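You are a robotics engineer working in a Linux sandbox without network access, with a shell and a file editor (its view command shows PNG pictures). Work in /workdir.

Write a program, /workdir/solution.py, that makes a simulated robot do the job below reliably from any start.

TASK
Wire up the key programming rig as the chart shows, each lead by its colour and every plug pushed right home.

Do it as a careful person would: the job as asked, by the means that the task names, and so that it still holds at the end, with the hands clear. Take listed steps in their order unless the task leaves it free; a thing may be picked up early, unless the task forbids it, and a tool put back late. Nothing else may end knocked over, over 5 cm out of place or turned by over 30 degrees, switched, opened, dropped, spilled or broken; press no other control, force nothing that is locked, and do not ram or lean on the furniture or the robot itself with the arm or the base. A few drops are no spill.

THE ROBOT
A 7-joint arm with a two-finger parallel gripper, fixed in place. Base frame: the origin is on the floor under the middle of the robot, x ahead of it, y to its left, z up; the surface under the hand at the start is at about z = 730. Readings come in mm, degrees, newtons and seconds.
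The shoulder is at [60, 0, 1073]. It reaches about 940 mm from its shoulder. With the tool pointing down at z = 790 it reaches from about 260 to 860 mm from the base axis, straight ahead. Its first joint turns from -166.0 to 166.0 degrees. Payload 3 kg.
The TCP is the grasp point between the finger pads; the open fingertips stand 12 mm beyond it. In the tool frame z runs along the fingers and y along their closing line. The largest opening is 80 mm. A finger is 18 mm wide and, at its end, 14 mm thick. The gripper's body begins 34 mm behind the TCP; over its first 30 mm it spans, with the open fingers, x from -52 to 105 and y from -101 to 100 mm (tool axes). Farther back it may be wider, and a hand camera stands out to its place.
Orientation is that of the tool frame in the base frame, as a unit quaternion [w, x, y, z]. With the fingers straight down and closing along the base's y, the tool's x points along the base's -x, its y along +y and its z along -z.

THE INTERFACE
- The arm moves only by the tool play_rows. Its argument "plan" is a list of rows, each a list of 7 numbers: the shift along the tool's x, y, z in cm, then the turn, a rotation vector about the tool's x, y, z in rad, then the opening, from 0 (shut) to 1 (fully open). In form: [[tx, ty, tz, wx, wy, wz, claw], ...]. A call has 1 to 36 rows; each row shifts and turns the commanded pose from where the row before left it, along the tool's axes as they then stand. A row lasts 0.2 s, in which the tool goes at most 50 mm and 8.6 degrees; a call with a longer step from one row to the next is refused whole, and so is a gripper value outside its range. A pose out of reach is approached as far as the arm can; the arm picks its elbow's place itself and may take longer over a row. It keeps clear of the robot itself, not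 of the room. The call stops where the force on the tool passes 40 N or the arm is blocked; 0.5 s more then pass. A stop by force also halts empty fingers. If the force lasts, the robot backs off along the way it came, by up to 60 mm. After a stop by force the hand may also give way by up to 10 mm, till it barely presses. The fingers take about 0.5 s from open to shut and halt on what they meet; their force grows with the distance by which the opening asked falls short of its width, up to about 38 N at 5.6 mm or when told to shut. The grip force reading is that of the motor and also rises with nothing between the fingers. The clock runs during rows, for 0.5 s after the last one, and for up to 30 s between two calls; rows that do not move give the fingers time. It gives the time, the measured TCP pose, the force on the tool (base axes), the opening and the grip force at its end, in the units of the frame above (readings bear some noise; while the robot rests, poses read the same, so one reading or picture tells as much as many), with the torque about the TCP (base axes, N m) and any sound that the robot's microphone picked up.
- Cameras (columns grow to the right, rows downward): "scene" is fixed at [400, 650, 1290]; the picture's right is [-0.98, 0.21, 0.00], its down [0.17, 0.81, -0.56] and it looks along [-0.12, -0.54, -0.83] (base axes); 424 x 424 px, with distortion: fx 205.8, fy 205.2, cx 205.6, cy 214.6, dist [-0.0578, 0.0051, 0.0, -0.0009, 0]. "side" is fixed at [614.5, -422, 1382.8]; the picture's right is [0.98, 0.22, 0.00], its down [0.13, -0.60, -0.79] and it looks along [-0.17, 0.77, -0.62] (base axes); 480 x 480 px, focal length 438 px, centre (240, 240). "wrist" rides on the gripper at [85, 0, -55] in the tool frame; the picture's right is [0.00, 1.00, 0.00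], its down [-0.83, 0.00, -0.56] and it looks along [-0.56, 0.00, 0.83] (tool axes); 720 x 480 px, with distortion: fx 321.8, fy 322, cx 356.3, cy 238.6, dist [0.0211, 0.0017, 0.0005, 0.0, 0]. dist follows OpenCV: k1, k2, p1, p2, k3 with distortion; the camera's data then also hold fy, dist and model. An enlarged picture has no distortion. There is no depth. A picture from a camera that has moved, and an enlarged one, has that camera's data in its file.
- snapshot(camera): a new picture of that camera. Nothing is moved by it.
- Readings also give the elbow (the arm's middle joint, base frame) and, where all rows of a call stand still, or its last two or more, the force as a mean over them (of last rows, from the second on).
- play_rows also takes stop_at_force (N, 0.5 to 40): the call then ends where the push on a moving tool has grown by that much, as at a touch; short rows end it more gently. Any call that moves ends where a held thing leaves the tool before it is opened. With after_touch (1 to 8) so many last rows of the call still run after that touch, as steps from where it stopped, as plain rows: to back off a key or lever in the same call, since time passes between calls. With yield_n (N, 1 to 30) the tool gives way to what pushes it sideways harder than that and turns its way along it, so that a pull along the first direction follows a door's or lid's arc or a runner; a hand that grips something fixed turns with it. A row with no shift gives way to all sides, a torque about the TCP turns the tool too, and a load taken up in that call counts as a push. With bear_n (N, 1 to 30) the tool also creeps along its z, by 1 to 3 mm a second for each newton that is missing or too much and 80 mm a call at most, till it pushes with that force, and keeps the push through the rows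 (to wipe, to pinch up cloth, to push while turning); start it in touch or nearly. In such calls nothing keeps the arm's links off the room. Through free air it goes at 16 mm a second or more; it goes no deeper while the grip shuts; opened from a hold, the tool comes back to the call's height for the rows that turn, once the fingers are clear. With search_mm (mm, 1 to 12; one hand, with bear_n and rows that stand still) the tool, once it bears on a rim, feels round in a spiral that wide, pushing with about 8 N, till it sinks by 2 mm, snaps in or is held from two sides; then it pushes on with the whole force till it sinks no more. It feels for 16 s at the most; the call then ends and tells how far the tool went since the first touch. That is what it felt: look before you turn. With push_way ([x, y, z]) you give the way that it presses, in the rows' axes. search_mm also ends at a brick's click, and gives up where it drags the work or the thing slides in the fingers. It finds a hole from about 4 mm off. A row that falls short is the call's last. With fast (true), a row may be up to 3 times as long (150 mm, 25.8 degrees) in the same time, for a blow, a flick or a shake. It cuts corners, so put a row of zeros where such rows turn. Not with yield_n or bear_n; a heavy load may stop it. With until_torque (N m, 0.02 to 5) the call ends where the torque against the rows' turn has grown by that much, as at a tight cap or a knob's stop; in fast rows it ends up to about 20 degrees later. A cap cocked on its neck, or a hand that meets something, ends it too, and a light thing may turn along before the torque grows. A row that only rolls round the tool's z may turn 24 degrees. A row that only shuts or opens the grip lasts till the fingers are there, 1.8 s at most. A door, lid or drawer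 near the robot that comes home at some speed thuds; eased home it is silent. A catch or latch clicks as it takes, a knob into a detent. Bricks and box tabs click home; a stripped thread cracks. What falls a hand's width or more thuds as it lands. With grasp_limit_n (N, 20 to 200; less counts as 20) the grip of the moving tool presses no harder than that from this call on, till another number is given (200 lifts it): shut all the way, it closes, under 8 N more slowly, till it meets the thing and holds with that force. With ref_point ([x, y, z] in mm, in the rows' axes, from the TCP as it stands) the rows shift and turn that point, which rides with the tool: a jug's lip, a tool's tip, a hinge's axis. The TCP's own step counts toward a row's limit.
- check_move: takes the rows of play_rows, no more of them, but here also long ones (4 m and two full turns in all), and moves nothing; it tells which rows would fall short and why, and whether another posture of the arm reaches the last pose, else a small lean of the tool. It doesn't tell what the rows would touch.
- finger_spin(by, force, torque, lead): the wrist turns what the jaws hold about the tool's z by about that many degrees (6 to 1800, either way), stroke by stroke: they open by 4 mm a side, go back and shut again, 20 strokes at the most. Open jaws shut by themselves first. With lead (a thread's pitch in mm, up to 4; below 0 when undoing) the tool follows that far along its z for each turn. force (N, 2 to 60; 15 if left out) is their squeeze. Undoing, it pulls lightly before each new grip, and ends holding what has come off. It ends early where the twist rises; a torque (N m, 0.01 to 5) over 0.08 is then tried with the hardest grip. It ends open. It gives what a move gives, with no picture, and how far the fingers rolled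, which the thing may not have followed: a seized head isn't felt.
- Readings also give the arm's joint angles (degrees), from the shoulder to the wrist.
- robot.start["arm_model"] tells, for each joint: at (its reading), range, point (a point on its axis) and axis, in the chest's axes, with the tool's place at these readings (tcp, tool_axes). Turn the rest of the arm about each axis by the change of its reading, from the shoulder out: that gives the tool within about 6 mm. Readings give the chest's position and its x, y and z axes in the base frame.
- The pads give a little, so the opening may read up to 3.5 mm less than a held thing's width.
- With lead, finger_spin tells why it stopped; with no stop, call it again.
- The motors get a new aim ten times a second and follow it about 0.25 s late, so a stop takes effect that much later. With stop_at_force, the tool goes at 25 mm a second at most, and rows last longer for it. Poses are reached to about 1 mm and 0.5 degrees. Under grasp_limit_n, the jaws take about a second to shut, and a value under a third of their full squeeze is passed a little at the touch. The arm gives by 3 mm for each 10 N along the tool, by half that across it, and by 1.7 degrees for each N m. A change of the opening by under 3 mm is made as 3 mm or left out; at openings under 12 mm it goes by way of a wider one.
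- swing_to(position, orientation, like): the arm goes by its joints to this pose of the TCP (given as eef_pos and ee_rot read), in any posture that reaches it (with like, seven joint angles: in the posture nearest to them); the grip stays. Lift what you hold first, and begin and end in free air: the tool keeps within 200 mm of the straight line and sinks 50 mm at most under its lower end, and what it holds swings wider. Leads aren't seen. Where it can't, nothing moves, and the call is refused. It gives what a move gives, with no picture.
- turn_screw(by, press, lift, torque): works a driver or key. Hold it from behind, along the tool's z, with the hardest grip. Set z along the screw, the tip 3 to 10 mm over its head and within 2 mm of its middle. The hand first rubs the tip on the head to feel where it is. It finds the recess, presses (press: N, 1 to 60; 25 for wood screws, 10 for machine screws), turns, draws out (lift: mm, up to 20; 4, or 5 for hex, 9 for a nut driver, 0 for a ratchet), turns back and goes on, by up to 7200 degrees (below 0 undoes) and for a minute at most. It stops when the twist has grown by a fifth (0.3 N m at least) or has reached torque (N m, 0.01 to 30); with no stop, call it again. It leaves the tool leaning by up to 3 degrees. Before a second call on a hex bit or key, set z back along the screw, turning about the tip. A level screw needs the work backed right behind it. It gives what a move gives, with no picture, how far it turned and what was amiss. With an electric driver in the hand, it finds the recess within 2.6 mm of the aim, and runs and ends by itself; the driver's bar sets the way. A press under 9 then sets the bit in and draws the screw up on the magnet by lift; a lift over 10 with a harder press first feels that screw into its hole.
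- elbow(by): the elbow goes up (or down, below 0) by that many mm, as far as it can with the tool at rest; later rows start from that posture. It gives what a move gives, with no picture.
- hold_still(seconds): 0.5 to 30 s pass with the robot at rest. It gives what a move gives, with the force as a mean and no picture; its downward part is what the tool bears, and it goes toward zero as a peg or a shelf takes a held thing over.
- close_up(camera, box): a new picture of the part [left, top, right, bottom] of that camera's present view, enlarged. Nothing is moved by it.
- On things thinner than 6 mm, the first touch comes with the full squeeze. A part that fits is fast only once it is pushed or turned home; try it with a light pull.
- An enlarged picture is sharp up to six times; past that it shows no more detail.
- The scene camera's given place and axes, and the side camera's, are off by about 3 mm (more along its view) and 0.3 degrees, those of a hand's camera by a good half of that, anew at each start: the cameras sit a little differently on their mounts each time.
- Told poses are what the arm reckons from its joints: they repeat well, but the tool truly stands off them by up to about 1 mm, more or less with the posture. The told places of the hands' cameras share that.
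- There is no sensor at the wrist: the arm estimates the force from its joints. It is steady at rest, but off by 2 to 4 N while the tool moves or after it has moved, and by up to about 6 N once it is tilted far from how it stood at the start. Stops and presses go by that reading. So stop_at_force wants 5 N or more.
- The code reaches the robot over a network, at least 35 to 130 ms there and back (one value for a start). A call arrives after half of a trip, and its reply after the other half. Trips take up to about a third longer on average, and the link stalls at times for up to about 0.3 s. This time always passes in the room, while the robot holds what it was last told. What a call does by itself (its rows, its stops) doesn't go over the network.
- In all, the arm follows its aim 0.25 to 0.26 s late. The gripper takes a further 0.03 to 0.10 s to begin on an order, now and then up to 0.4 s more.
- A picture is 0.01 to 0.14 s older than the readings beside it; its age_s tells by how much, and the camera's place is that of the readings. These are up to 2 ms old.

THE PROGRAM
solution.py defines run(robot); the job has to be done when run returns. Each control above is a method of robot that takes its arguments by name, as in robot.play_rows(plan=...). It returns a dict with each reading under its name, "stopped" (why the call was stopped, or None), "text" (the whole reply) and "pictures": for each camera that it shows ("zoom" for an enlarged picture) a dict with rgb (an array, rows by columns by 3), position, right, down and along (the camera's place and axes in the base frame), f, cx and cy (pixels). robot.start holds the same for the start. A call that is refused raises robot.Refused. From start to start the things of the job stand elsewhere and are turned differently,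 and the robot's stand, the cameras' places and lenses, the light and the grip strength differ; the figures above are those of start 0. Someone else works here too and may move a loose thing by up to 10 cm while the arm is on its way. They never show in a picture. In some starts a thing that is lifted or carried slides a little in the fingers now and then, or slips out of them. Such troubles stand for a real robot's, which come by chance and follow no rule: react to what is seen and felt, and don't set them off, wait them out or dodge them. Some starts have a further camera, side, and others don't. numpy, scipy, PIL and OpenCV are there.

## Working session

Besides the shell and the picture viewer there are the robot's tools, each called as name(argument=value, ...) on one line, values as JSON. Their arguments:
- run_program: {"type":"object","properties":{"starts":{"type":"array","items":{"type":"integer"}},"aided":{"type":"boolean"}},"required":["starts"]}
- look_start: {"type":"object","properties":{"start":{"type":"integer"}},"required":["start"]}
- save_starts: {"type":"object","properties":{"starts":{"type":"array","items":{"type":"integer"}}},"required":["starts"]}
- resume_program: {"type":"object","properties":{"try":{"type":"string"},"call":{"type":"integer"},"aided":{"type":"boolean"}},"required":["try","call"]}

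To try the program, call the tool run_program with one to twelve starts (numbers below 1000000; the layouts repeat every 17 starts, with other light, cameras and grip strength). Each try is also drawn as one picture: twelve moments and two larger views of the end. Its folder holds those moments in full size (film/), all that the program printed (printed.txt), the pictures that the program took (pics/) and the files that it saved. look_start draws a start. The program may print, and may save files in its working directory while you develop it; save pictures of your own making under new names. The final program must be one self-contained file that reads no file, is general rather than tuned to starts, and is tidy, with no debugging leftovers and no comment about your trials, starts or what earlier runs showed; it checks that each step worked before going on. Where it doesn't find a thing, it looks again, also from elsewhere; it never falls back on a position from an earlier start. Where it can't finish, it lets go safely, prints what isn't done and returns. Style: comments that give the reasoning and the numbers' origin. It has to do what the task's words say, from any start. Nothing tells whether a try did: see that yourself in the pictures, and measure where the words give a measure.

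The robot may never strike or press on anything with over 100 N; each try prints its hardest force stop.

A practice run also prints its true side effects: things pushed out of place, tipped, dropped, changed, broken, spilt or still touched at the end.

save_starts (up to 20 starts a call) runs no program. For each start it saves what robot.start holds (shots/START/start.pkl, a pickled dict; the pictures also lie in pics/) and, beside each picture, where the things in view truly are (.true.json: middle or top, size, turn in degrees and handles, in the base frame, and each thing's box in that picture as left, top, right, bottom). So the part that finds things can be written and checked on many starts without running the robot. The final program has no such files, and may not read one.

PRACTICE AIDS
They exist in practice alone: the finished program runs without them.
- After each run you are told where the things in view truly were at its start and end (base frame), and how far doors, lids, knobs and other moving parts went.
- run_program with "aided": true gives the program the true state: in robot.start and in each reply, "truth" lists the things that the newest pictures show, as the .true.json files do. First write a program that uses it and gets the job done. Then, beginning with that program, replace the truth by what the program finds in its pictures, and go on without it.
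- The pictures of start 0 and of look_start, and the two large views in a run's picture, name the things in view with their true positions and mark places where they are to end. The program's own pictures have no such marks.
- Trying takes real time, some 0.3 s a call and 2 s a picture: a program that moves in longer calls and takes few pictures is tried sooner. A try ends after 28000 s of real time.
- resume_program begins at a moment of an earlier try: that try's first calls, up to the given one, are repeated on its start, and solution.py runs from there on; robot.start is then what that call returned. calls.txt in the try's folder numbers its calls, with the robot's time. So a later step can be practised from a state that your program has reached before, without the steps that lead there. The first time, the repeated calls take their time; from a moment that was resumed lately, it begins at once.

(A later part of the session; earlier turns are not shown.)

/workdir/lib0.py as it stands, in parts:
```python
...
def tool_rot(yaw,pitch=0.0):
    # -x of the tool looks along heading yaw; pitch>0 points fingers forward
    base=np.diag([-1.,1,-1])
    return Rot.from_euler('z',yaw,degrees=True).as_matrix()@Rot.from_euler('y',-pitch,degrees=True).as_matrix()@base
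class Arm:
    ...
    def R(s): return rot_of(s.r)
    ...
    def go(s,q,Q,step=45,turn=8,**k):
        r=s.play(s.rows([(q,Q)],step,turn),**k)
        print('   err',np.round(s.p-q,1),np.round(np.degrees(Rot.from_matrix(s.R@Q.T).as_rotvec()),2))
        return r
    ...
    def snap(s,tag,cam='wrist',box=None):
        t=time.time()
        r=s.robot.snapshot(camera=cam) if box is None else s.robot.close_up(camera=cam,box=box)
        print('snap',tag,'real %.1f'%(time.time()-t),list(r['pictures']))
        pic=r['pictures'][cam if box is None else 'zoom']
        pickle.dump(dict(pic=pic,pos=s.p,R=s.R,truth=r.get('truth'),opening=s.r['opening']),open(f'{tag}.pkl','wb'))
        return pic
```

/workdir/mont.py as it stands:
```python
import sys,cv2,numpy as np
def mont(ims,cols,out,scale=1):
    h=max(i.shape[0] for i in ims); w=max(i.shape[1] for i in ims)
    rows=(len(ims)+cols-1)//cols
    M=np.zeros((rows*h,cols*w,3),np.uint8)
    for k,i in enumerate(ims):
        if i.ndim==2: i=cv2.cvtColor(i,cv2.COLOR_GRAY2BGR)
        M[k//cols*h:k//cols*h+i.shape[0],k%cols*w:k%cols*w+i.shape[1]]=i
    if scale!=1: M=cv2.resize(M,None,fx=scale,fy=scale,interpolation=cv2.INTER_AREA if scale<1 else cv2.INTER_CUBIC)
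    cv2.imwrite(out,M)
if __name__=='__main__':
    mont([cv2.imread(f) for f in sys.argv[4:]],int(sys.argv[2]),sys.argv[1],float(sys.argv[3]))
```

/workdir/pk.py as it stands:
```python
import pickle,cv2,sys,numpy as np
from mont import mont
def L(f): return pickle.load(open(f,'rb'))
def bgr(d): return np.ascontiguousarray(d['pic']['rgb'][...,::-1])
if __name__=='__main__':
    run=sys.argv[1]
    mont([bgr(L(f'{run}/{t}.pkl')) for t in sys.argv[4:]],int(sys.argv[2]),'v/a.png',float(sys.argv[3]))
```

run_program(starts=[0], aided=true)

```text
start 0: the program ran to its end; ended at 32 s after 38 calls; force stops 0; side effects: rig green lead b is still touched; picture: runs/004_start0/film.png
truly, at the start (base frame, mm): green lead middle [241.0, 427.0, 734.0]; green plug middle [306.0, 509.0, 737.0], turned -53.0 degrees; green plug middle [338.0, 467.0, 737.0], turned -53.0 degrees; black lead middle [325.0, 334.0, 734.0]; black plug middle [393.0, 400.0, 737.0], turned -61.0 degrees; black plug middle [418.0, 355.0, 737.0], turned -61.0 degrees; white lead middle [439.0, 206.0, 734.0]; white plug middle [451.0, 298.0, 737.0], turned -23.0 degrees; white plug middle [500.0, 280.0, 737.0], turned -24.0 degrees; yellow lead middle [513.0, 159.0, 734.0]; yellow plug middle [560.0, 247.0, 737.0], turned -43.0 degrees; yellow plug middle [596.0, 209.0, 737.0], turned -44.0 degrees; blue lead middle [585.0, 65.0, 734.0]; blue plug middle [620.0, 155.0, 737.0], turned -37.0 degrees; blue plug middle [662.0, 123.0, 737.0], turned -37.0 degrees; red lead middle [589.0, -35.0, 734.0]
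truly, at the end (base frame, mm): green lead middle [512.0, 124.0, 745.0]; green plug middle [572.0, 144.0, 738.0], turned -95.0 degrees; green plug middle [606.0, 197.0, 767.0], turned -45.0 degrees; black lead middle [325.0, 334.0, 734.0]; black plug middle [393.0, 400.0, 737.0], turned -61.0 degrees; black plug middle [418.0, 355.0, 737.0], turned -61.0 degrees; white lead middle [439.0, 206.0, 734.0]; white plug middle [451.0, 298.0, 737.0], turned -23.0 degrees; white plug middle [500.0, 280.0, 737.0], turned -24.0 degrees; yellow lead middle [513.0, 160.0, 734.0]; yellow plug middle [560.0, 247.0, 737.0], turned -43.0 degrees; yellow plug middle [596.0, 209.0, 737.0], turned -44.0 degrees; blue lead middle [586.0, 65.0, 734.0]; blue plug middle [622.0, 154.0, 737.0], turned -35.0 degrees; blue plug middle [662.0, 123.0, 737.0], turned -37.0 degrees; red lead middle [589.0, -35.0, 734.0]
-0.03, 0.01] open 16.2 38.2 stop None real 1.6 []
snap a3 real 0.8 ['wrist']
snap a3z real 0.7 ['zoom']
  play 4 t 9.1 pos [318.1, 448.8, 789.3] F [-0.3, -0.9, 0.7] T [-0.01, 0.06, 0.07] open 16.2 38.5 stop None real 3.0 []
   err [-0.  -0.  -0.7] [-0.12  0.12 -0.57]
snap s0 real 0.9 ['zoom']
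  play 5 t 11.3 pos [305.9, 435.8, 850.3] F [-0.5, 0.4, -0.1] T [-0.16, 0.08, -0.12] open 16.2 38.2 stop None real 3.9 []
   err [ 0.5 -0.3  0.3] [ 0.29 -0.26  0.21]
snap s1 real 0.8 ['zoom']
  play 6 t 13.2 pos [287.1, 418.7, 929.6] F [0.4, 0.3, 0.6] T [-0.14, 0.21, -0.16] open 16.2 37.9 stop None real 3.9 []
   err [-1.4 -0.4 -0.4] [-0.13 -0.16  0.4 ]
snap s2 real 0.7 ['zoom']
  play 6 t 15.1 pos [289.1, 419.1, 1011.4] F [-1.5, 0.0, -0.5] T [-0.1, -0.06, -0.19] open 16.2 38.2 stop None real 3.6 []
   err [0.6 0.  1.4] [ 0.06  0.17 -0.19]
snap s3 real 0.6 ['zoom']
  play 6 t 17.1 pos [288.2, 419.1, 1089.2] F [-1.5, 0.5, 0.5] T [-0.01, -0.02, -0.12] open 16.2 38.1 stop None real 3.4 []
   err [-0.3  0.  -0.8] [ 0.2   0.08 -0.04]
snap s4 real 0.7 ['zoom']
snap a4 real 0.7 ['wrist']
snap a4z real 0.7 ['zoom']
  play 16 t 21.4 pos [556.8, 147.0, 1090.9] F [-1.7, -0.7, 0.5] T [0.07, -0.03, 0.03] open 16.2 38.3 stop None real 7.2 []
   err [ 0.2 -0.2  0.9] [-0.14 -0.23 -0.1 ]
snap s5 real 0.6 ['side']
  play 5 t 23.3 pos [556.3, 146.8, 1030.4] F [-1.2, 0.1, 1.8] T [-0.11, 0.0, 0.06] open 16.2 38.1 stop None real 3.3 []
   err [-0.3 -0.4  0.4] [-0.06  0.17 -0.06]
snap t0 real 0.7 ['zoom']
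  play 5 t 25.1 pos [556.9, 147.5, 970.1] F [-0.8, -0.6, 0.4] T [-0.07, 0.06, 0.04] open 16.2 37.6 stop None real 2.7 []
   err [0.3 0.3 0.1] [-0.06  0.17 -0.06]
snap t1 real 0.7 ['zoom']
  play 5 t 26.8 pos [556.8, 147.9, 909.7] F [-1.4, -1.8, 1.7] T [0.0, -0.19, 0.07] open 16.2 37.8 stop None real 2.9 []
   err [ 0.2  0.7 -0.3] [-0.14 -0.23 -0.1 ]
snap t2 real 0.6 ['zoom']
  play 4 t 28.4 pos [556.3, 147.3, 850.0] F [-1.2, 0.4, 0.9] T [-0.2, -0.07, -0.01] open 16.2 38.0 stop None real 2.9 []
   err [-0.3  0.1  0. ] [ 0.19 -0.23  0.29]
snap t3 real 0.8 ['zoom']
  play 5 t 30.1 pos [556.1, 147.4, 790.8] F [-1.2, 0.5, 1.9] T [-0.19, -0.05, -0.08] open 16.2 38.0 stop None real 4.3 []
   err [-0.5  0.2  0.8] [0.29 0.19 0.07]
snap t4 real 0.8 ['zoom']
  play 5 t 32.0 pos [599.0, 190.4, 775.4] F [-1.1, -0.1, 1.9] T [-0.12, -0.1, -0.01] open 16.2 38.0 stop None real 6.3 []
   err [ 0.1  0.7 -0.6] [-0.14  0.02  0.03]
snap t5 real 0.6 ['zoom']
snap a5 real 0.9 ['wrist']
snap a5z real 0.7 ['zoom']
```

```bash
cd /workdir; head -32 runs/004_start0/printed.txt; python3 pk.py runs/004_start0 4 1 s0 s1 s2 s3 s4 s5 t0 t1 t2 t3 t4 t5; cp v/a.png v/b.png;  python3 pk.py runs/004_start0 2 1 a1 a3 a3z a4z a5 a5z
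```

```text
  play 7 t 2.0 pos [330.9, 461.6, 810.5] F [-1.7, -0.8, 1.5] T [0.0, -0.2, -0.04] open 40.0 0.1 stop None real 1.1 []
   err [0.1 0.  0.5] [-0.22  0.18  0.15]
snap a0 real 0.9 ['wrist']
  play 2 t 3.1 pos [331.0, 462.3, 755.1] F [-1.2, -0.6, -0.4] T [0.04, -0.04, -0.05] open 40.0 0.1 stop None real 0.7 []
   err [0.2 0.7 0.1] [ 0.12 -0.44  0.07]
snap a1 real 0.7 ['wrist']
  play 7 t 5.1 pos [331.3, 461.2, 744.1] F [1.6, -0.5, 0.7] T [0.0, 0.17, 0.07] open 40.0 0.1 stop stopped in row 6: the force on the tool changed by as much as was asked; the commanded pose now lies on the row's line, as far along as the tool got real 1.1 []
   err [ 0.5 -0.4  9.1] [0.19 0.08 0.07]
snap a2 real 1.0 ['wrist']
time: 5.1
eef_pos: [331.3, 461.2, 744.1]
ee_rot: [0.099, -0.316, 0.943, 0.035]
force: [1.6, -0.5, 0.7]
torque: [0.0, 0.17, 0.07]
opening: 40.0
grip_force: 0.1
joint angles: [64.1, 34.4, -6.5, 132.7, -20.2, 2.0, 42.3]
elbow: [176.0, 217.0, 1287.1]
joints allow a turn about the tool's z of: [140.0, -290.0]
chest position: [-0.0, 0.1, 1073.0]
chest axes: [[1.0, 0.0, 0.0], [0.0, 1.0, 0.0], [0.0, 0.0, 1.0]]
stopped in row 6: the force on the tool changed by as much as was asked; the commanded pose now lies on the row's line, as far along as the tool got
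  play 1 t 6.0 pos [329.9, 461.6, 746.4] F [-0.7, -0.3, 0.8] T [-0.01, -0.02, 0.02] open 40.0 0.1 stop None real 0.7 []
   err [-0.9  0.   0.3] [0.3  0.11 0.08]
  play 3 t 7.4 pos [330.0, 461.7, 746.4] F [-0.8, -1.0, 0.8] T [0.08, -0.03, 0.01] open 16.2 38.2 stop None real 1.6 []
snap a3 real 0.8 ['wrist']
snap a3z real 0.7 ['zoom']
  play 4 t 9.1 pos [318.1, 448.8, 789.3] F [-0.3, -0.9, 0.7] T [-0.01, 0.06, 0.07] open 16.2 38.5 stop None real 3.0 []
   err [-0.  -0.  -0.7] [-0.12  0.12 -0.57]
snap s0 real 0.9 ['zoom']
  play 5 t 11.3 pos [305.9, 435.8, 850.3] F [-0.5, 0.4, -0.1] T [-0.16, 0.08, -0.12] open 16.2 38.2 stop None real 3.9 []
   err [ 0.5 -0.3  0.3] [ 0.29 -0.26  0.21]
```

View /workdir/v/b.png

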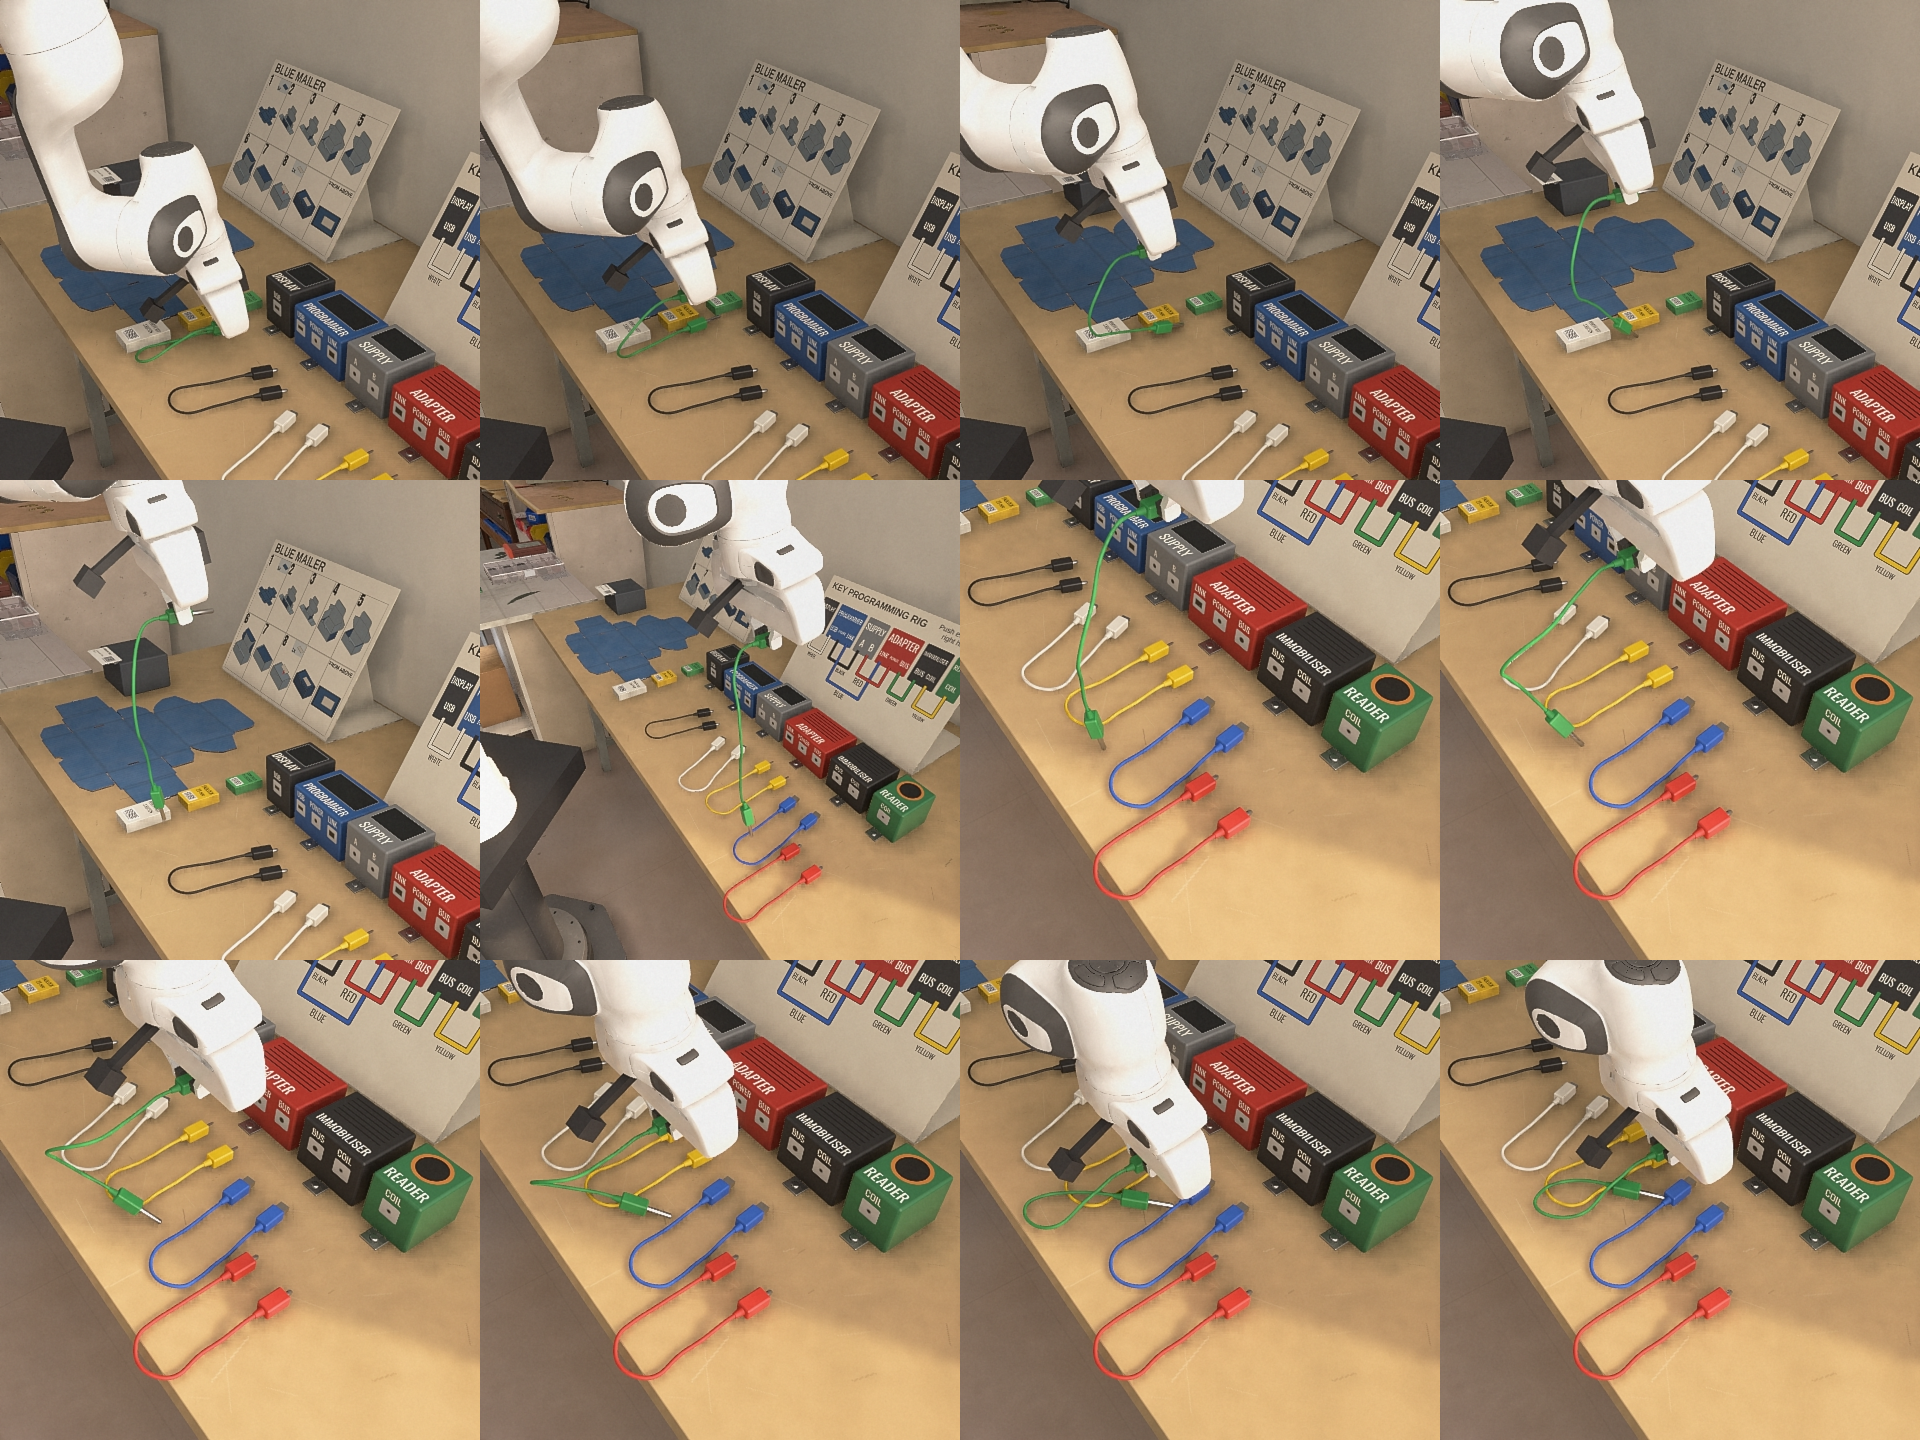

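View /workdir/v/a.png

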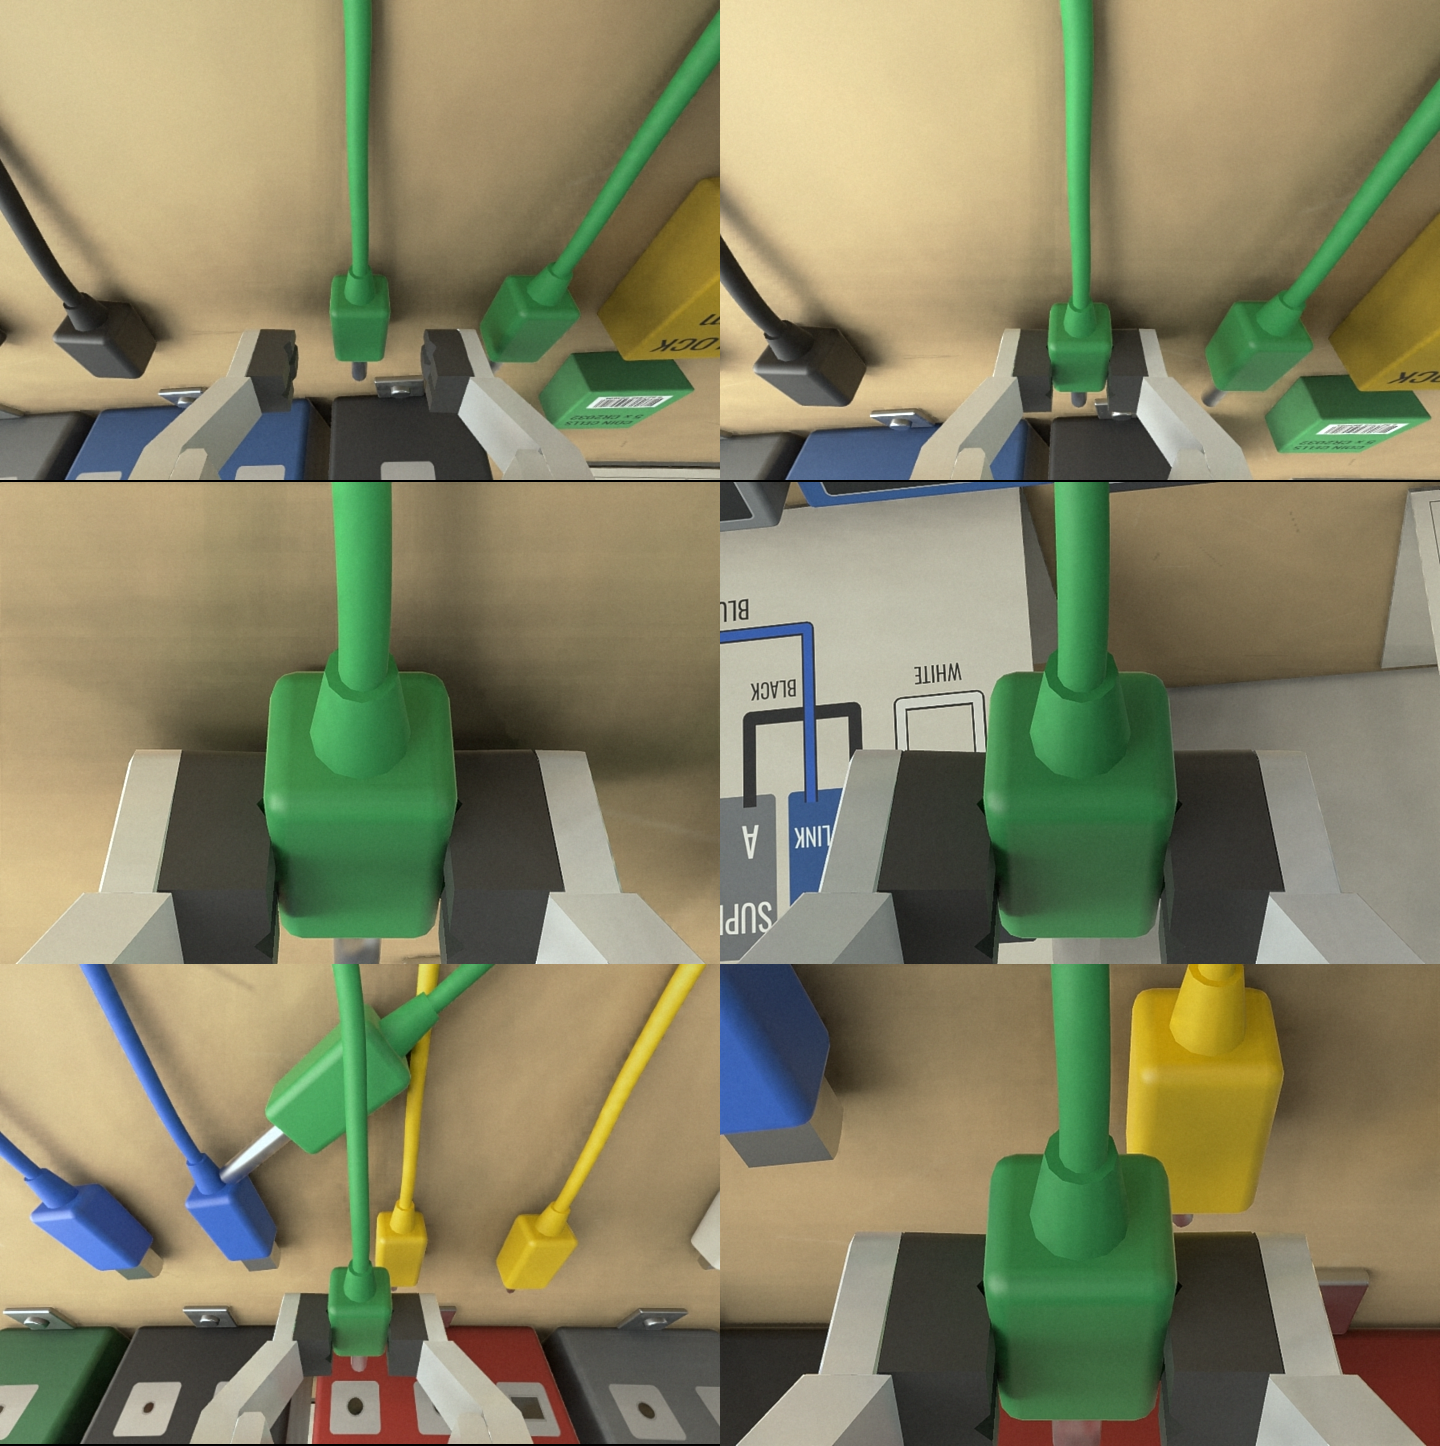

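```bash
cd /workdir; cat lib0.py > solution.py; cat >> solution.py <<'E'
def hd(y): return np.array([np.cos(np.radians(y)),np.sin(np.radians(y)),0])
Z=np.array([0,0,1.])
def run(robot):
    a=Arm(robot)
    o=np.array([384.1,530.9,730.]); n=hd(45.1); u=hd(-44.9)
    def zoom_at(tag,P,w=120):
        pic=a.snap(tag+'f'); c=np.array([pic['right'],pic['down'],pic['along']])@(P-pic['position'])
        x,y=c[0]/c[2]*pic['f']+pic['cx'],c[1]/c[2]*pic['f']+pic['cy']
        a.snap(tag,box=[int(x-w/2),int(y-w/3),int(x+w/2),int(y+w/3)])
    for k,s in enumerate([0,70,154,309,393,494]):
        a.go(o+s*u-35*n+66*Z,tool_rot(45,28)); zoom_at(f'k{k}',o+s*u+42*Z)
    # fine motion
    a.go(o+250*u-60*n+46*Z,tool_rot(45,12))
    for ax in range(3):
        for sgn in [1,1,1,1,1,-1,-1,-1,-1,-1]:
            r=[0,0,0,0,0,0,a.claw]; r[ax]=.03*sgn
            p0=a.p; a.r=robot.play_rows(plan=[r]); print(ax,sgn,np.round(a.R.T@(a.p-p0),2),a.r['force'],a.r['time'])
    p0=a.p
    for i in range(3):
        a.r=robot.play_rows(plan=[[0,0,0,0,0,0,a.claw]]*3); print('still',np.round(a.p-p0,2),a.r['force'])
    for i in range(3):
        for s in (1,-1):
            a.r=robot.play_rows(plan=[[s*2,0,-s*2,0,0,0,a.claw]]); print('return',s,np.round(a.R.T@(a.p-p0),2),a.r['force'])
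    a.go(o+250*u-100*n+200*Z,tool_rot(45,0))
    a.go(o+250*u-150*n+200*Z,tool_rot(-90,0))
    a.go(o+300*u-170*n+130*Z,tool_rot(-135,0))
    zoom_at('w',np.array([500,280,737])+20*hd(66)); 
    zoom_at('b',np.array([620,155,737])+20*hd(53));
    a.go(o+300*u-270*n+130*Z,tool_rot(-135,-20))
E
```

```text
(no output)
```

run_program(starts=[0])

```text
start 0: the program crashed; ended at 48 s after 65 calls; force stops 0; side effects: none; picture: runs/005_start0/film.png
truly, at the start (base frame, mm): green lead middle [241.0, 427.0, 734.0]; green plug middle [306.0, 509.0, 737.0], turned -53.0 degrees; green plug middle [338.0, 467.0, 737.0], turned -53.0 degrees; black lead middle [325.0, 334.0, 734.0]; black plug middle [393.0, 400.0, 737.0], turned -61.0 degrees; black plug middle [418.0, 355.0, 737.0], turned -61.0 degrees; white lead middle [439.0, 206.0, 734.0]; white plug middle [451.0, 298.0, 737.0], turned -23.0 degrees; white plug middle [500.0, 280.0, 737.0], turned -24.0 degrees; yellow lead middle [513.0, 159.0, 734.0]; yellow plug middle [560.0, 247.0, 737.0], turned -43.0 degrees; yellow plug middle [596.0, 209.0, 737.0], turned -44.0 degrees; blue lead middle [585.0, 65.0, 734.0]; blue plug middle [620.0, 155.0, 737.0], turned -37.0 degrees; blue plug middle [662.0, 123.0, 737.0], turned -37.0 degrees; red lead middle [589.0, -35.0, 734.0]
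truly, at the end (base frame, mm): green lead middle [241.0, 427.0, 734.0]; green plug middle [306.0, 509.0, 737.0], turned -53.0 degrees; green plug middle [338.0, 467.0, 737.0], turned -53.0 degrees; black lead middle [325.0, 334.0, 734.0]; black plug middle [393.0, 400.0, 737.0], turned -61.0 degrees; black plug middle [418.0, 355.0, 737.0], turned -61.0 degrees; white lead middle [439.0, 206.0, 734.0]; white plug middle [451.0, 298.0, 737.0], turned -23.0 degrees; white plug middle [500.0, 280.0, 737.0], turned -24.0 degrees; yellow lead middle [513.0, 159.0, 734.0]; yellow plug middle [560.0, 247.0, 737.0], turned -43.0 degrees; yellow plug middle [596.0, 209.0, 737.0], turned -44.0 degrees; blue lead middle [585.0, 65.0, 734.0]; blue plug middle [620.0, 155.0, 737.0], turned -37.0 degrees; blue plug middle [662.0, 123.0, 737.0], turned -37.0 degrees; red lead middle [589.0, -35.0, 734.0]
.38 -0.99  0.21] [-1.7, -0.2, 0.8] 27.6
2 1 [-0.09  0.07 -0.08] [-1.7, -0.2, 0.8] 28.4
2 1 [0. 0. 0.] [-1.7, -0.2, 0.8] 29.2
2 1 [0.03 0.   0.1 ] [-1.7, -0.2, 0.8] 30.0
2 1 [ 0.19 -0.21  0.98] [-1.2, 0.3, 1.4] 30.9
2 1 [-0.12 -0.07 -0.17] [-1.3, 0.4, 1.4] 31.7
2 -1 [0.09 0.07 0.08] [-1.3, 0.4, 1.4] 32.5
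2 -1 [0. 0. 0.] [-1.3, 0.4, 1.3] 33.3
2 -1 [-0.52  0.21 -1.1 ] [-1.4, -0.2, 0.9] 34.1
2 -1 [ 0.12 -0.07  0.17] [-1.4, -0.2, 1.0] 34.9
2 -1 [0. 0. 0.] [-1.3, -0.2, 0.9] 35.8
still [0. 0. 0.] [-1.4, -0.2, 0.9]
still [0. 0. 0.] [-1.4, -0.3, 0.9]
still [0.  0.1 0. ] [-1.4, -0.2, 1.0]
return 1 [ 20.58  -0.04 -20.6 ] [0.0, -0.4, 0.6]
return -1 [ 0.67 -0.07  0.03] [-1.4, 0.1, 1.0]
return 1 [ 19.88   0.59 -20.72] [-0.8, 0.1, 1.4]
return -1 [ 1.    0.08 -0.37] [-1.6, -0.4, 2.5]
return 1 [ 20.64   0.45 -20.61] [-1.2, 0.1, 2.6]
return -1 [ 0.75 -0.21 -0.2 ] [-1.0, -0.6, 1.0]
  play 4 t 45.4 pos [545.2, 284.0, 782.5] F [0.2, -0.1, 1.5] T [-0.14, 0.17, -0.08] open 79.9 0.1 stop None real 0.7 []
   err [  54.6    0.4 -147.5] [ 10.63 -10.65   0.47]
  play 17 t 46.2 pos [541.5, 281.9, 786.2] F [0.6, -0.8, 0.8] T [-0.17, 0.23, -0.12] open 79.9 0.0 stop None real 0.6 []
   err [  86.2   33.7 -143.8] [ -7.76 -17.77 130.51]
  play 23 t 47.0 pos [539.1, 279.1, 787.7] F [-0.8, -0.2, 1.5] T [-0.13, 0.18, -0.16] open 79.9 0.0 stop None real 0.6 []
   err [ 62.5  80.4 -72.3] [-16.69 -16.65 171.02]
snap wf real 0.7 ['wrist']
snap w real 0.6 ['zoom']
snap bf real 0.7 ['wrist']
Traceback (most recent call last):
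  File "solution.py", line 72, in run
    zoom_at('b',np.array([620,155,737])+20*hd(53));
    ~~~~~~~^^^^^^^^^^^^^^^^^^^^^^^^^^^^^^^^^^^^^^^
  File "solution.py", line 53, in zoom_at
    a.snap(tag,box=[int(x-w/2),int(y-w/3),int(x+w/2),int(y+w/3)])
    ~~~~~~^^^^^^^^^^^^^^^^^^^^^^^^^^^^^^^^^^^^^^^^^^^^^^^^^^^^^^^
  File "solution.py", line 40, in snap
    r=s.robot.snapshot(camera=cam) if box is None else s.robot.close_up(camera=cam,box=box)
                                                       ~~~~~~~~~~~~~~~~^^^^^^^^^^^^^^^^^^^^
Refused: -56 is not a number from 0 to 720
```

```bash
cd /workdir; head -62 runs/005_start0/printed.txt; python3 pk.py runs/005_start0 3 .9 k0 k1 k2 k3 k4 k5; tail -8 runs/005_start0/calls.txt
```

```text
  play 7 t 2.2 pos [359.5, 505.6, 795.7] F [-2.4, 0.2, 1.9] T [-0.09, -0.16, -0.17] open 79.9 0.1 stop None real 1.2 []
   err [ 0.1 -0.5 -0.3] [-0.02  0.04  0.21]
snap k0f real 0.9 ['wrist']
snap k0 real 0.5 ['zoom']
  play 2 t 3.4 pos [408.2, 456.5, 795.8] F [-3.4, -1.1, 2.1] T [-0.05, -0.18, -0.03] open 79.9 0.1 stop None real 0.6 []
   err [-0.8 -0.2 -0.2] [-0.01 -0.05 -0.18]
snap k1f real 0.7 ['wrist']
snap k1 real 0.5 ['zoom']
  play 2 t 4.7 pos [468.5, 397.7, 796.1] F [-2.2, 0.6, -0.3] T [-0.05, -0.08, -0.02] open 79.9 0.1 stop None real 0.6 []
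   err [0.  0.3 0.1] [-0.04 -0.06 -0.08]
snap k2f real 0.7 ['wrist']
snap k2 real 0.5 ['zoom']
  play 4 t 6.4 pos [578.1, 288.4, 796.2] F [-2.0, -0.5, 1.8] T [-0.11, -0.11, -0.02] open 79.9 0.1 stop None real 0.8 []
   err [-0.2  0.4  0.2] [ 0.07 -0.01 -0.05]
snap k3f real 0.8 ['wrist']
snap k3 real 0.5 ['zoom']
  play 2 t 7.6 pos [638.8, 228.6, 795.7] F [-1.6, 2.1, 0.5] T [-0.32, 0.19, -0.16] open 79.9 0.1 stop None real 0.6 []
   err [ 1.  -0.1 -0.3] [ 0.13  0.13 -0.01]
snap k4f real 0.7 ['wrist']
snap k4 real 0.5 ['zoom']
  play 3 t 9.1 pos [710.0, 157.3, 796.9] F [-0.9, -0.3, 1.4] T [-0.15, 0.05, 0.08] open 79.9 0.1 stop None real 0.8 []
   err [ 0.7 -0.1  0.9] [-0.04 -0.33 -0.08]
snap k5f real 0.7 ['wrist']
snap k5 real 0.6 ['zoom']
  play 6 t 11.4 pos [547.8, 284.9, 779.1] F [-1.0, 0.7, 2.0] T [-0.18, -0.02, -0.08] open 79.9 0.0 stop None real 1.2 []
   err [ 29.  -27.    3.1] [ 2.11 -2.2   0.46]
0 1 [0. 0. 0.] [-1.0, 0.7, 2.0] 12.2
0 1 [ 0.48 -0.07 -0.13] [-0.6, 0.5, 1.8] 13.0
0 1 [ 0.12 -0.07  0.17] [-0.5, 0.4, 1.8] 13.8
0 1 [-0.03 -0.   -0.1 ] [-0.6, 0.5, 1.8] 14.6
0 1 [1.28 0.08 0.69] [-0.7, 0.3, 0.4] 15.4
0 -1 [-0.21 -0.28 -0.25] [-1.0, -0.1, 0.6] 16.2
0 -1 [0. 0. 0.] [-1.0, -0.2, 0.7] 17.0
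0 -1 [-0.85  0.56  0.12] [-1.5, -0.1, 0.6] 17.9
0 -1 [-0.07 -0.07  0.02] [-1.5, 0.0, 0.6] 18.6
0 -1 [-0.06 -0.5   0.02] [-2.0, -0.9, 0.6] 19.4
1 1 [-0.26  0.21 -0.14] [-2.0, -1.0, 0.7] 20.2
1 1 [0. 0. 0.] [-2.0, -0.9, 0.7] 21.1
1 1 [-0.1   1.41  0.23] [-1.2, 0.1, 0.2] 21.9
1 1 [ 0.12 -0.56 -0.13] [-1.7, -0.2, 0.4] 22.7
1 1 [0.03 0.   0.1 ] [-1.6, -0.1, 0.3] 23.5
1 -1 [-0.03 -0.   -0.1 ] [-1.7, -0.1, 0.4] 24.3
1 -1 [0. 0. 0.] [-1.7, -0.2, 0.5] 25.1
1 -1 [0. 0. 0.] [-1.6, -0.1, 0.4] 26.0
1 -1 [0. 0. 0.] [-1.7, -0.1, 0.4] 26.8
1 -1 [-0.38 -0.99  0.21] [-1.7, -0.2, 0.8] 27.6
2 1 [-0.09  0.07 -0.08] [-1.7, -0.2, 0.8] 28.4
2 1 [0. 0. 0.] [-1.7, -0.2, 0.8] 29.2
2 1 [0.03 0.   0.1 ] [-1.7, -0.2, 0.8] 30.0
2 1 [ 0.19 -0.21  0.98] [-1.2, 0.3, 1.4] 30.9
2 1 [-0.12 -0.07 -0.17] [-1.3, 0.4, 1.4] 31.7
2 -1 [0.09 0.07 0.08] [-1.3, 0.4, 1.4] 32.5
2 -1 [0. 0. 0.] [-1.3, 0.4, 1.3] 33.3
2 -1 [-0.52  0.21 -1.1 ] [-1.4, -0.2, 0.9] 34.1
2 -1 [ 0.12 -0.07  0.17] [-1.4, -0.2, 1.0] 34.9
2 -1 [0. 0. 0.] [-1.3, -0.2, 0.9] 35.8
still [0. 0. 0.] [-1.4, -0.2, 0.9]
still [0. 0. 0.] [-1.4, -0.3, 0.9]
still [0.  0.1 0. ] [-1.4, -0.2, 1.0]
return 1 [ 20.58  -0.04 -20.6 ] [0.0, -0.4, 0.6]
return -1 [ 0.67 -0.07  0.03] [-1.4, 0.1, 1.0]
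return 1 [ 19.88   0.59 -20.72] [-0.8, 0.1, 1.4]
57 43.7 s play_rows
58 44.5 s play_rows
59 45.4 s play_rows
60 46.2 s play_rows
61 47.0 s play_rows
62 47.1 s snapshot
63 47.2 s close_up
64 47.3 s snapshot
```

View /workdir/v/a.png

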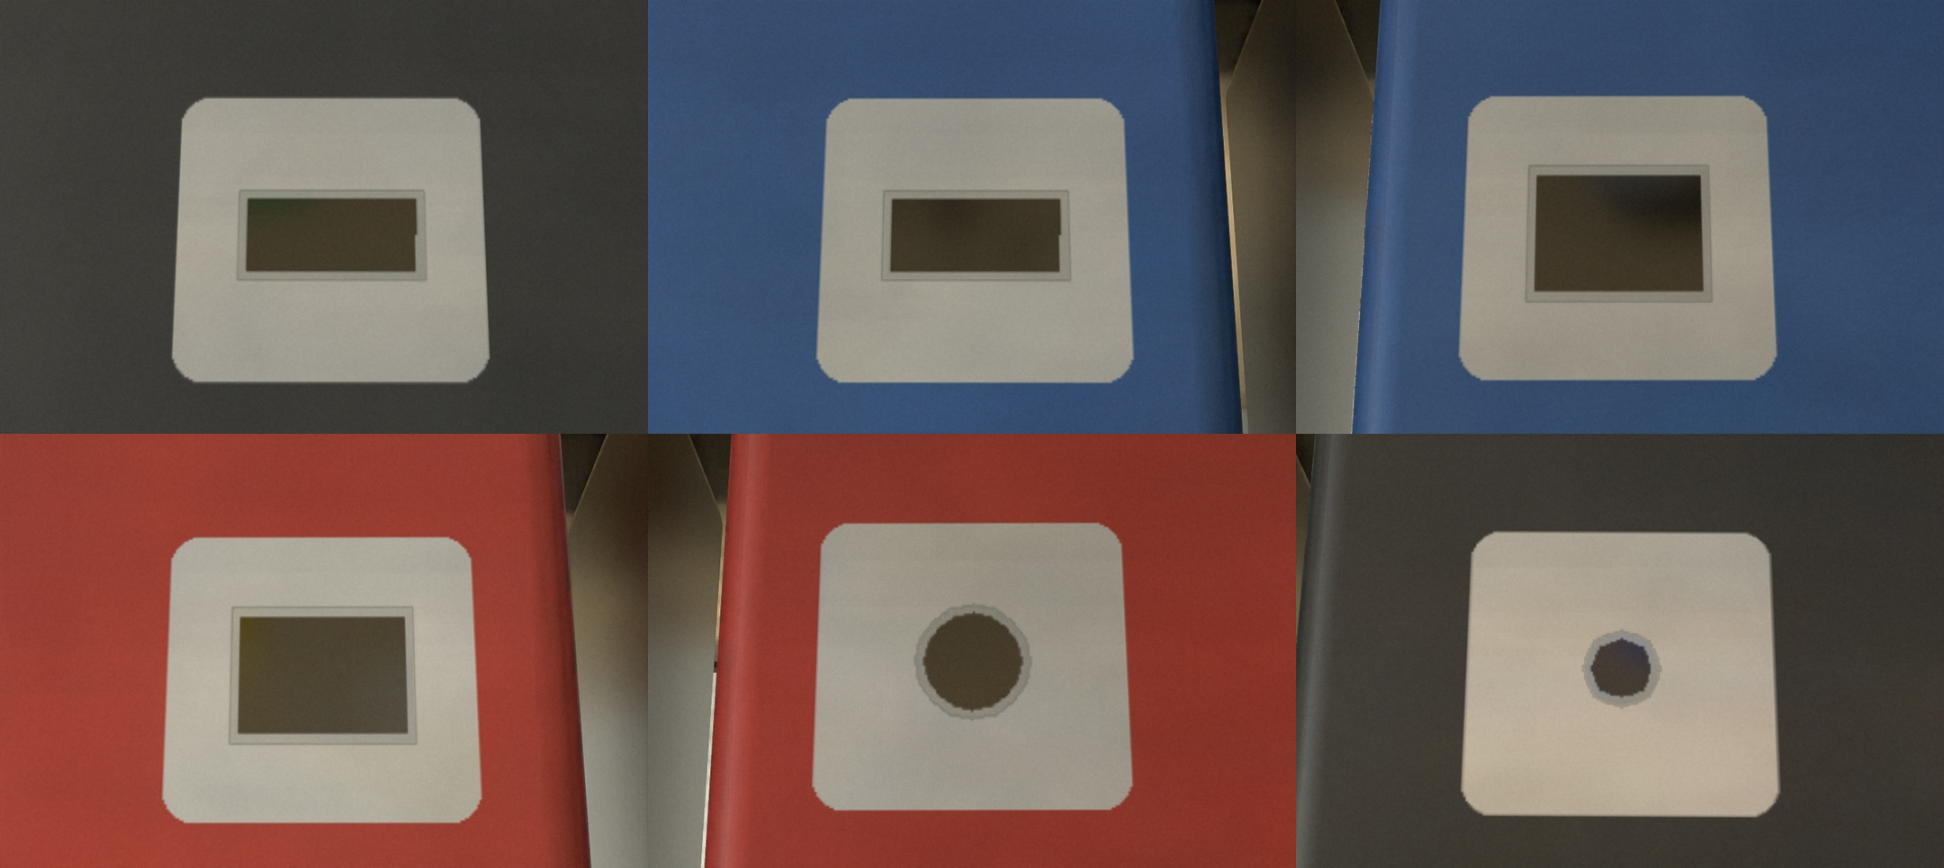

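```bash
cd /workdir; cat lib0.py > solution.py; cat >> solution.py <<'E'
def hd(y): return np.array([np.cos(np.radians(y)),np.sin(np.radians(y)),0])
Z=np.array([0,0,1.])
def run(robot):
    a=Arm(robot)
    o=np.array([384.1,530.9,730.]); n=hd(45.1); u=hd(-44.9)
    print(a.r['text']); print(a.r.keys())
    rows=a.rows([(o+250*u-60*n+46*Z,tool_rot(45,12))])
    r=robot.check_move(plan=rows); print(r)
    a.go(o+250*u-60*n+46*Z,tool_rot(45,12)); print({k:v for k,v in a.r.items() if k!='pictures'})
    rows=a.rows([(o+250*u-100*n+200*Z,tool_rot(45,0))])
    r=robot.check_move(plan=rows); print(r)
    a.go(o+250*u-100*n+200*Z,tool_rot(45,0)); print(a.r['text'])
    a.r=robot.elbow(by=100); print(a.r['text'])
    a.go(o+250*u-100*n+200*Z,tool_rot(45,0)); print(a.r['text'])
E
sed -n 15,21p runs/005_start0/calls.txt
```

```text
15 7.8 s close_up
16 9.1 s play_rows
17 9.2 s snapshot
18 9.4 s close_up
19 11.4 s play_rows
20 12.2 s play_rows
21 13.0 s play_rows
```

resume_program(try="005_start0", call=16)

```text
start 0: the program ran to its end; ended at 14 s after 6 calls; force stops 0; side effects: none; picture: runs/006_start0/film.png
truly, at the start (base frame, mm): green lead middle [241.0, 427.0, 734.0]; green plug middle [306.0, 509.0, 737.0], turned -53.0 degrees; green plug middle [338.0, 467.0, 737.0], turned -53.0 degrees; black lead middle [325.0, 334.0, 734.0]; black plug middle [393.0, 400.0, 737.0], turned -61.0 degrees; black plug middle [418.0, 355.0, 737.0], turned -61.0 degrees; white lead middle [439.0, 206.0, 734.0]; white plug middle [451.0, 298.0, 737.0], turned -23.0 degrees; white plug middle [500.0, 280.0, 737.0], turned -24.0 degrees; yellow lead middle [513.0, 159.0, 734.0]; yellow plug middle [560.0, 247.0, 737.0], turned -43.0 degrees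; yellow plug middle [596.0, 209.0, 737.0], turned -44.0 degrees; blue lead middle [585.0, 65.0, 734.0]; blue plug middle [620.0, 155.0, 737.0], turned -37.0 degrees; blue plug middle [662.0, 123.0, 737.0], turned -37.0 degrees; red lead middle [589.0, -35.0, 734.0]
truly, at the end (base frame, mm): green lead middle [241.0, 427.0, 734.0]; green plug middle [306.0, 509.0, 737.0], turned -53.0 degrees; green plug middle [338.0, 467.0, 737.0], turned -53.0 degrees; black lead middle [325.0, 334.0, 734.0]; black plug middle [393.0, 400.0, 737.0], turned -61.0 degrees; black plug middle [418.0, 355.0, 737.0], turned -61.0 degrees; white lead middle [439.0, 206.0, 734.0]; white plug middle [451.0, 298.0, 737.0], turned -23.0 degrees; white plug middle [500.0, 280.0, 737.0], turned -24.0 degrees; yellow lead middle [513.0, 159.0, 734.0]; yellow plug middle [560.0, 247.0, 737.0], turned -43.0 degrees; yellow plug middle [596.0, 209.0, 737.0], turned -44.0 degrees; blue lead middle [585.0, 65.0, 734.0]; blue plug middle [620.0, 155.0, 737.0], turned -37.0 degrees; blue plug middle [662.0, 123.0, 737.0], turned -37.0 degrees; red lead middle [589.0, -35.0, 734.0]
 end (1 is at the shoulder); short by 41.0 mm and 3.0 degrees)', "joints allow a turn about the tool's z of": [0.0, -350.0], 'chest position': [-0.0, 0.2, 1073.0], 'chest axes': [[1.0, 0.0002, 0.0], [-0.0002, 1.0, 0.0], [0.0, 0.0, 1.0]]}
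{'stopped': None, 'text': 'would fall short: row 1, 2, 3, 4 (row 1: joint 6, 7 at its end (1 is at the shoulder); short by 36.0 mm and 4.0 degrees; another posture of the arm reaches the last pose)', 'would fall short': 'row 1, 2, 3, 4 (row 1: joint 6, 7 at its end (1 is at the shoulder); short by 36.0 mm and 4.0 degrees; another posture of the arm reaches the last pose)', 'pictures': {}}
  play 4 t 12.0 pos [545.1, 283.7, 782.5] F [0.3, 0.8, 0.3] T [-0.18, 0.17, -0.21] open 79.9 0.0 stop None real 0.5 []
   err [ 5.450e+01  1.000e-01 -1.475e+02] [ 10.69 -10.5    0.32]
time: 12.0
eef_pos: [545.1, 283.7, 782.5]
ee_rot: [0.12, -0.382, 0.915, 0.051]
force: [0.3, 0.8, 0.3]
torque: [-0.18, 0.17, -0.21]
opening: 79.9
grip_force: 0.0
joint angles: [46.4, 47.5, -29.4, 99.6, -127.0, -32.8, 118.4]
elbow: [283.1, 175.9, 1234.1]
out of reach, approached as far as the arm can: row 1 (row 1: joint 6, 7 at its end (1 is at the shoulder); short by 36.0 mm and 4.0 degrees)
joints allow a turn about the tool's z of: [0.0, -350.0]
chest position: [-0.0, 0.1, 1073.0]
chest axes: [[1.0, 0.0, 0.0], [0.0, 1.0, 0.0], [0.0, 0.0, 1.0]]
time: 12.9
eef_pos: [545.2, 283.7, 782.4]
ee_rot: [0.12, -0.382, 0.915, 0.051]
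force: [0.2, 0.9, 0.3]
torque: [-0.19, 0.16, -0.22]
opening: 79.9
grip_force: 0.0
joint angles: [46.4, 47.5, -29.4, 99.6, -127.0, -32.8, 118.5]
elbow: [283.0, 176.0, 1233.1]
out of reach, approached as far as the arm can: row 1
chest position: [-0.0, 0.1, 1073.0]
chest axes: [[1.0, 0.0, 0.0], [0.0, 1.0, 0.0], [0.0, 0.0, 1.0]]
  play 4 t 13.7 pos [542.9, 283.0, 786.5] F [-0.2, 0.4, 0.4] T [-0.13, 0.04, -0.19] open 79.9 0.1 stop None real 0.5 []
   err [  52.3   -0.6 -143.5] [ 10.69 -10.5    0.32]
time: 13.7
eef_pos: [542.9, 283.0, 786.5]
ee_rot: [0.12, -0.382, 0.915, 0.051]
force: [-0.2, 0.4, 0.4]
torque: [-0.13, 0.04, -0.19]
opening: 79.9
grip_force: 0.1
joint angles: [46.8, 46.8, -29.7, 100.3, -127.2, -32.9, 118.5]
elbow: [281.1, 175.8, 1237.1]
out of reach, approached as far as the arm can: row 1 (row 1: joint 6, 7 at its end (1 is at the shoulder); short by 35.0 mm and 4.0 degrees)
joints allow a turn about the tool's z of: [0.0, -350.0]
chest position: [-0.0, 0.1, 1073.0]
chest axes: [[1.0, 0.0, 0.0], [0.0, 1.0, 0.0], [0.0, 0.0, 1.0]]
```

save_starts(starts=[17,18,19,20,21,22,23,24,25,26,27,28,29,30,31,32,33,34,35,36])

```text
shots/17: start.pkl, pics/000_scene.true.json, pics/000_wrist.true.json, pics/000_side.true.json
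shots/18: start.pkl, pics/000_scene.true.json, pics/000_wrist.true.json, pics/000_side.true.json
shots/19: start.pkl, pics/000_scene.true.json, pics/000_wrist.true.json, pics/000_side.true.json
shots/20: start.pkl, pics/000_scene.true.json, pics/000_wrist.true.json, pics/000_side.true.json
shots/21: start.pkl, pics/000_scene.true.json, pics/000_wrist.true.json, pics/000_side.true.json
shots/22: start.pkl, pics/000_scene.true.json, pics/000_wrist.true.json, pics/000_side.true.json
shots/23: start.pkl, pics/000_scene.true.json, pics/000_wrist.true.json, pics/000_side.true.json
shots/24: start.pkl, pics/000_scene.true.json, pics/000_wrist.true.json, pics/000_side.true.json
shots/25: start.pkl, pics/000_scene.true.json, pics/000_wrist.true.json, pics/000_side.true.json
shots/26: start.pkl, pics/000_scene.true.json, pics/000_wrist.true.json, pics/000_side.true.json
shots/27: start.pkl, pics/000_scene.true.json, pics/000_wrist.true.json, pics/000_side.true.json
shots/28: start.pkl, pics/000_scene.true.json, pics/000_wrist.true.json, pics/000_side.true.json
shots/29: start.pkl, pics/000_scene.true.json, pics/000_wrist.true.json, pics/000_side.true.json
shots/30: start.pkl, pics/000_scene.true.json, pics/000_wrist.true.json, pics/000_side.true.json
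shots/31: start.pkl, pics/000_scene.true.json, pics/000_wrist.true.json, pics/000_side.true.json
shots/32: start.pkl, pics/000_scene.true.json, pics/000_wrist.true.json, pics/000_side.true.json
shots/33: start.pkl, pics/000_scene.true.json, pics/000_wrist.true.json, pics/000_side.true.json
shots/34: start.pkl, pics/000_scene.true.json, pics/000_wrist.true.json, pics/000_side.true.json
shots/35: start.pkl, pics/000_scene.true.json, pics/000_wrist.true.json, pics/000_side.true.json
shots/36: start.pkl, pics/000_scene.true.json, pics/000_wrist.true.json, pics/000_side.true.json
```

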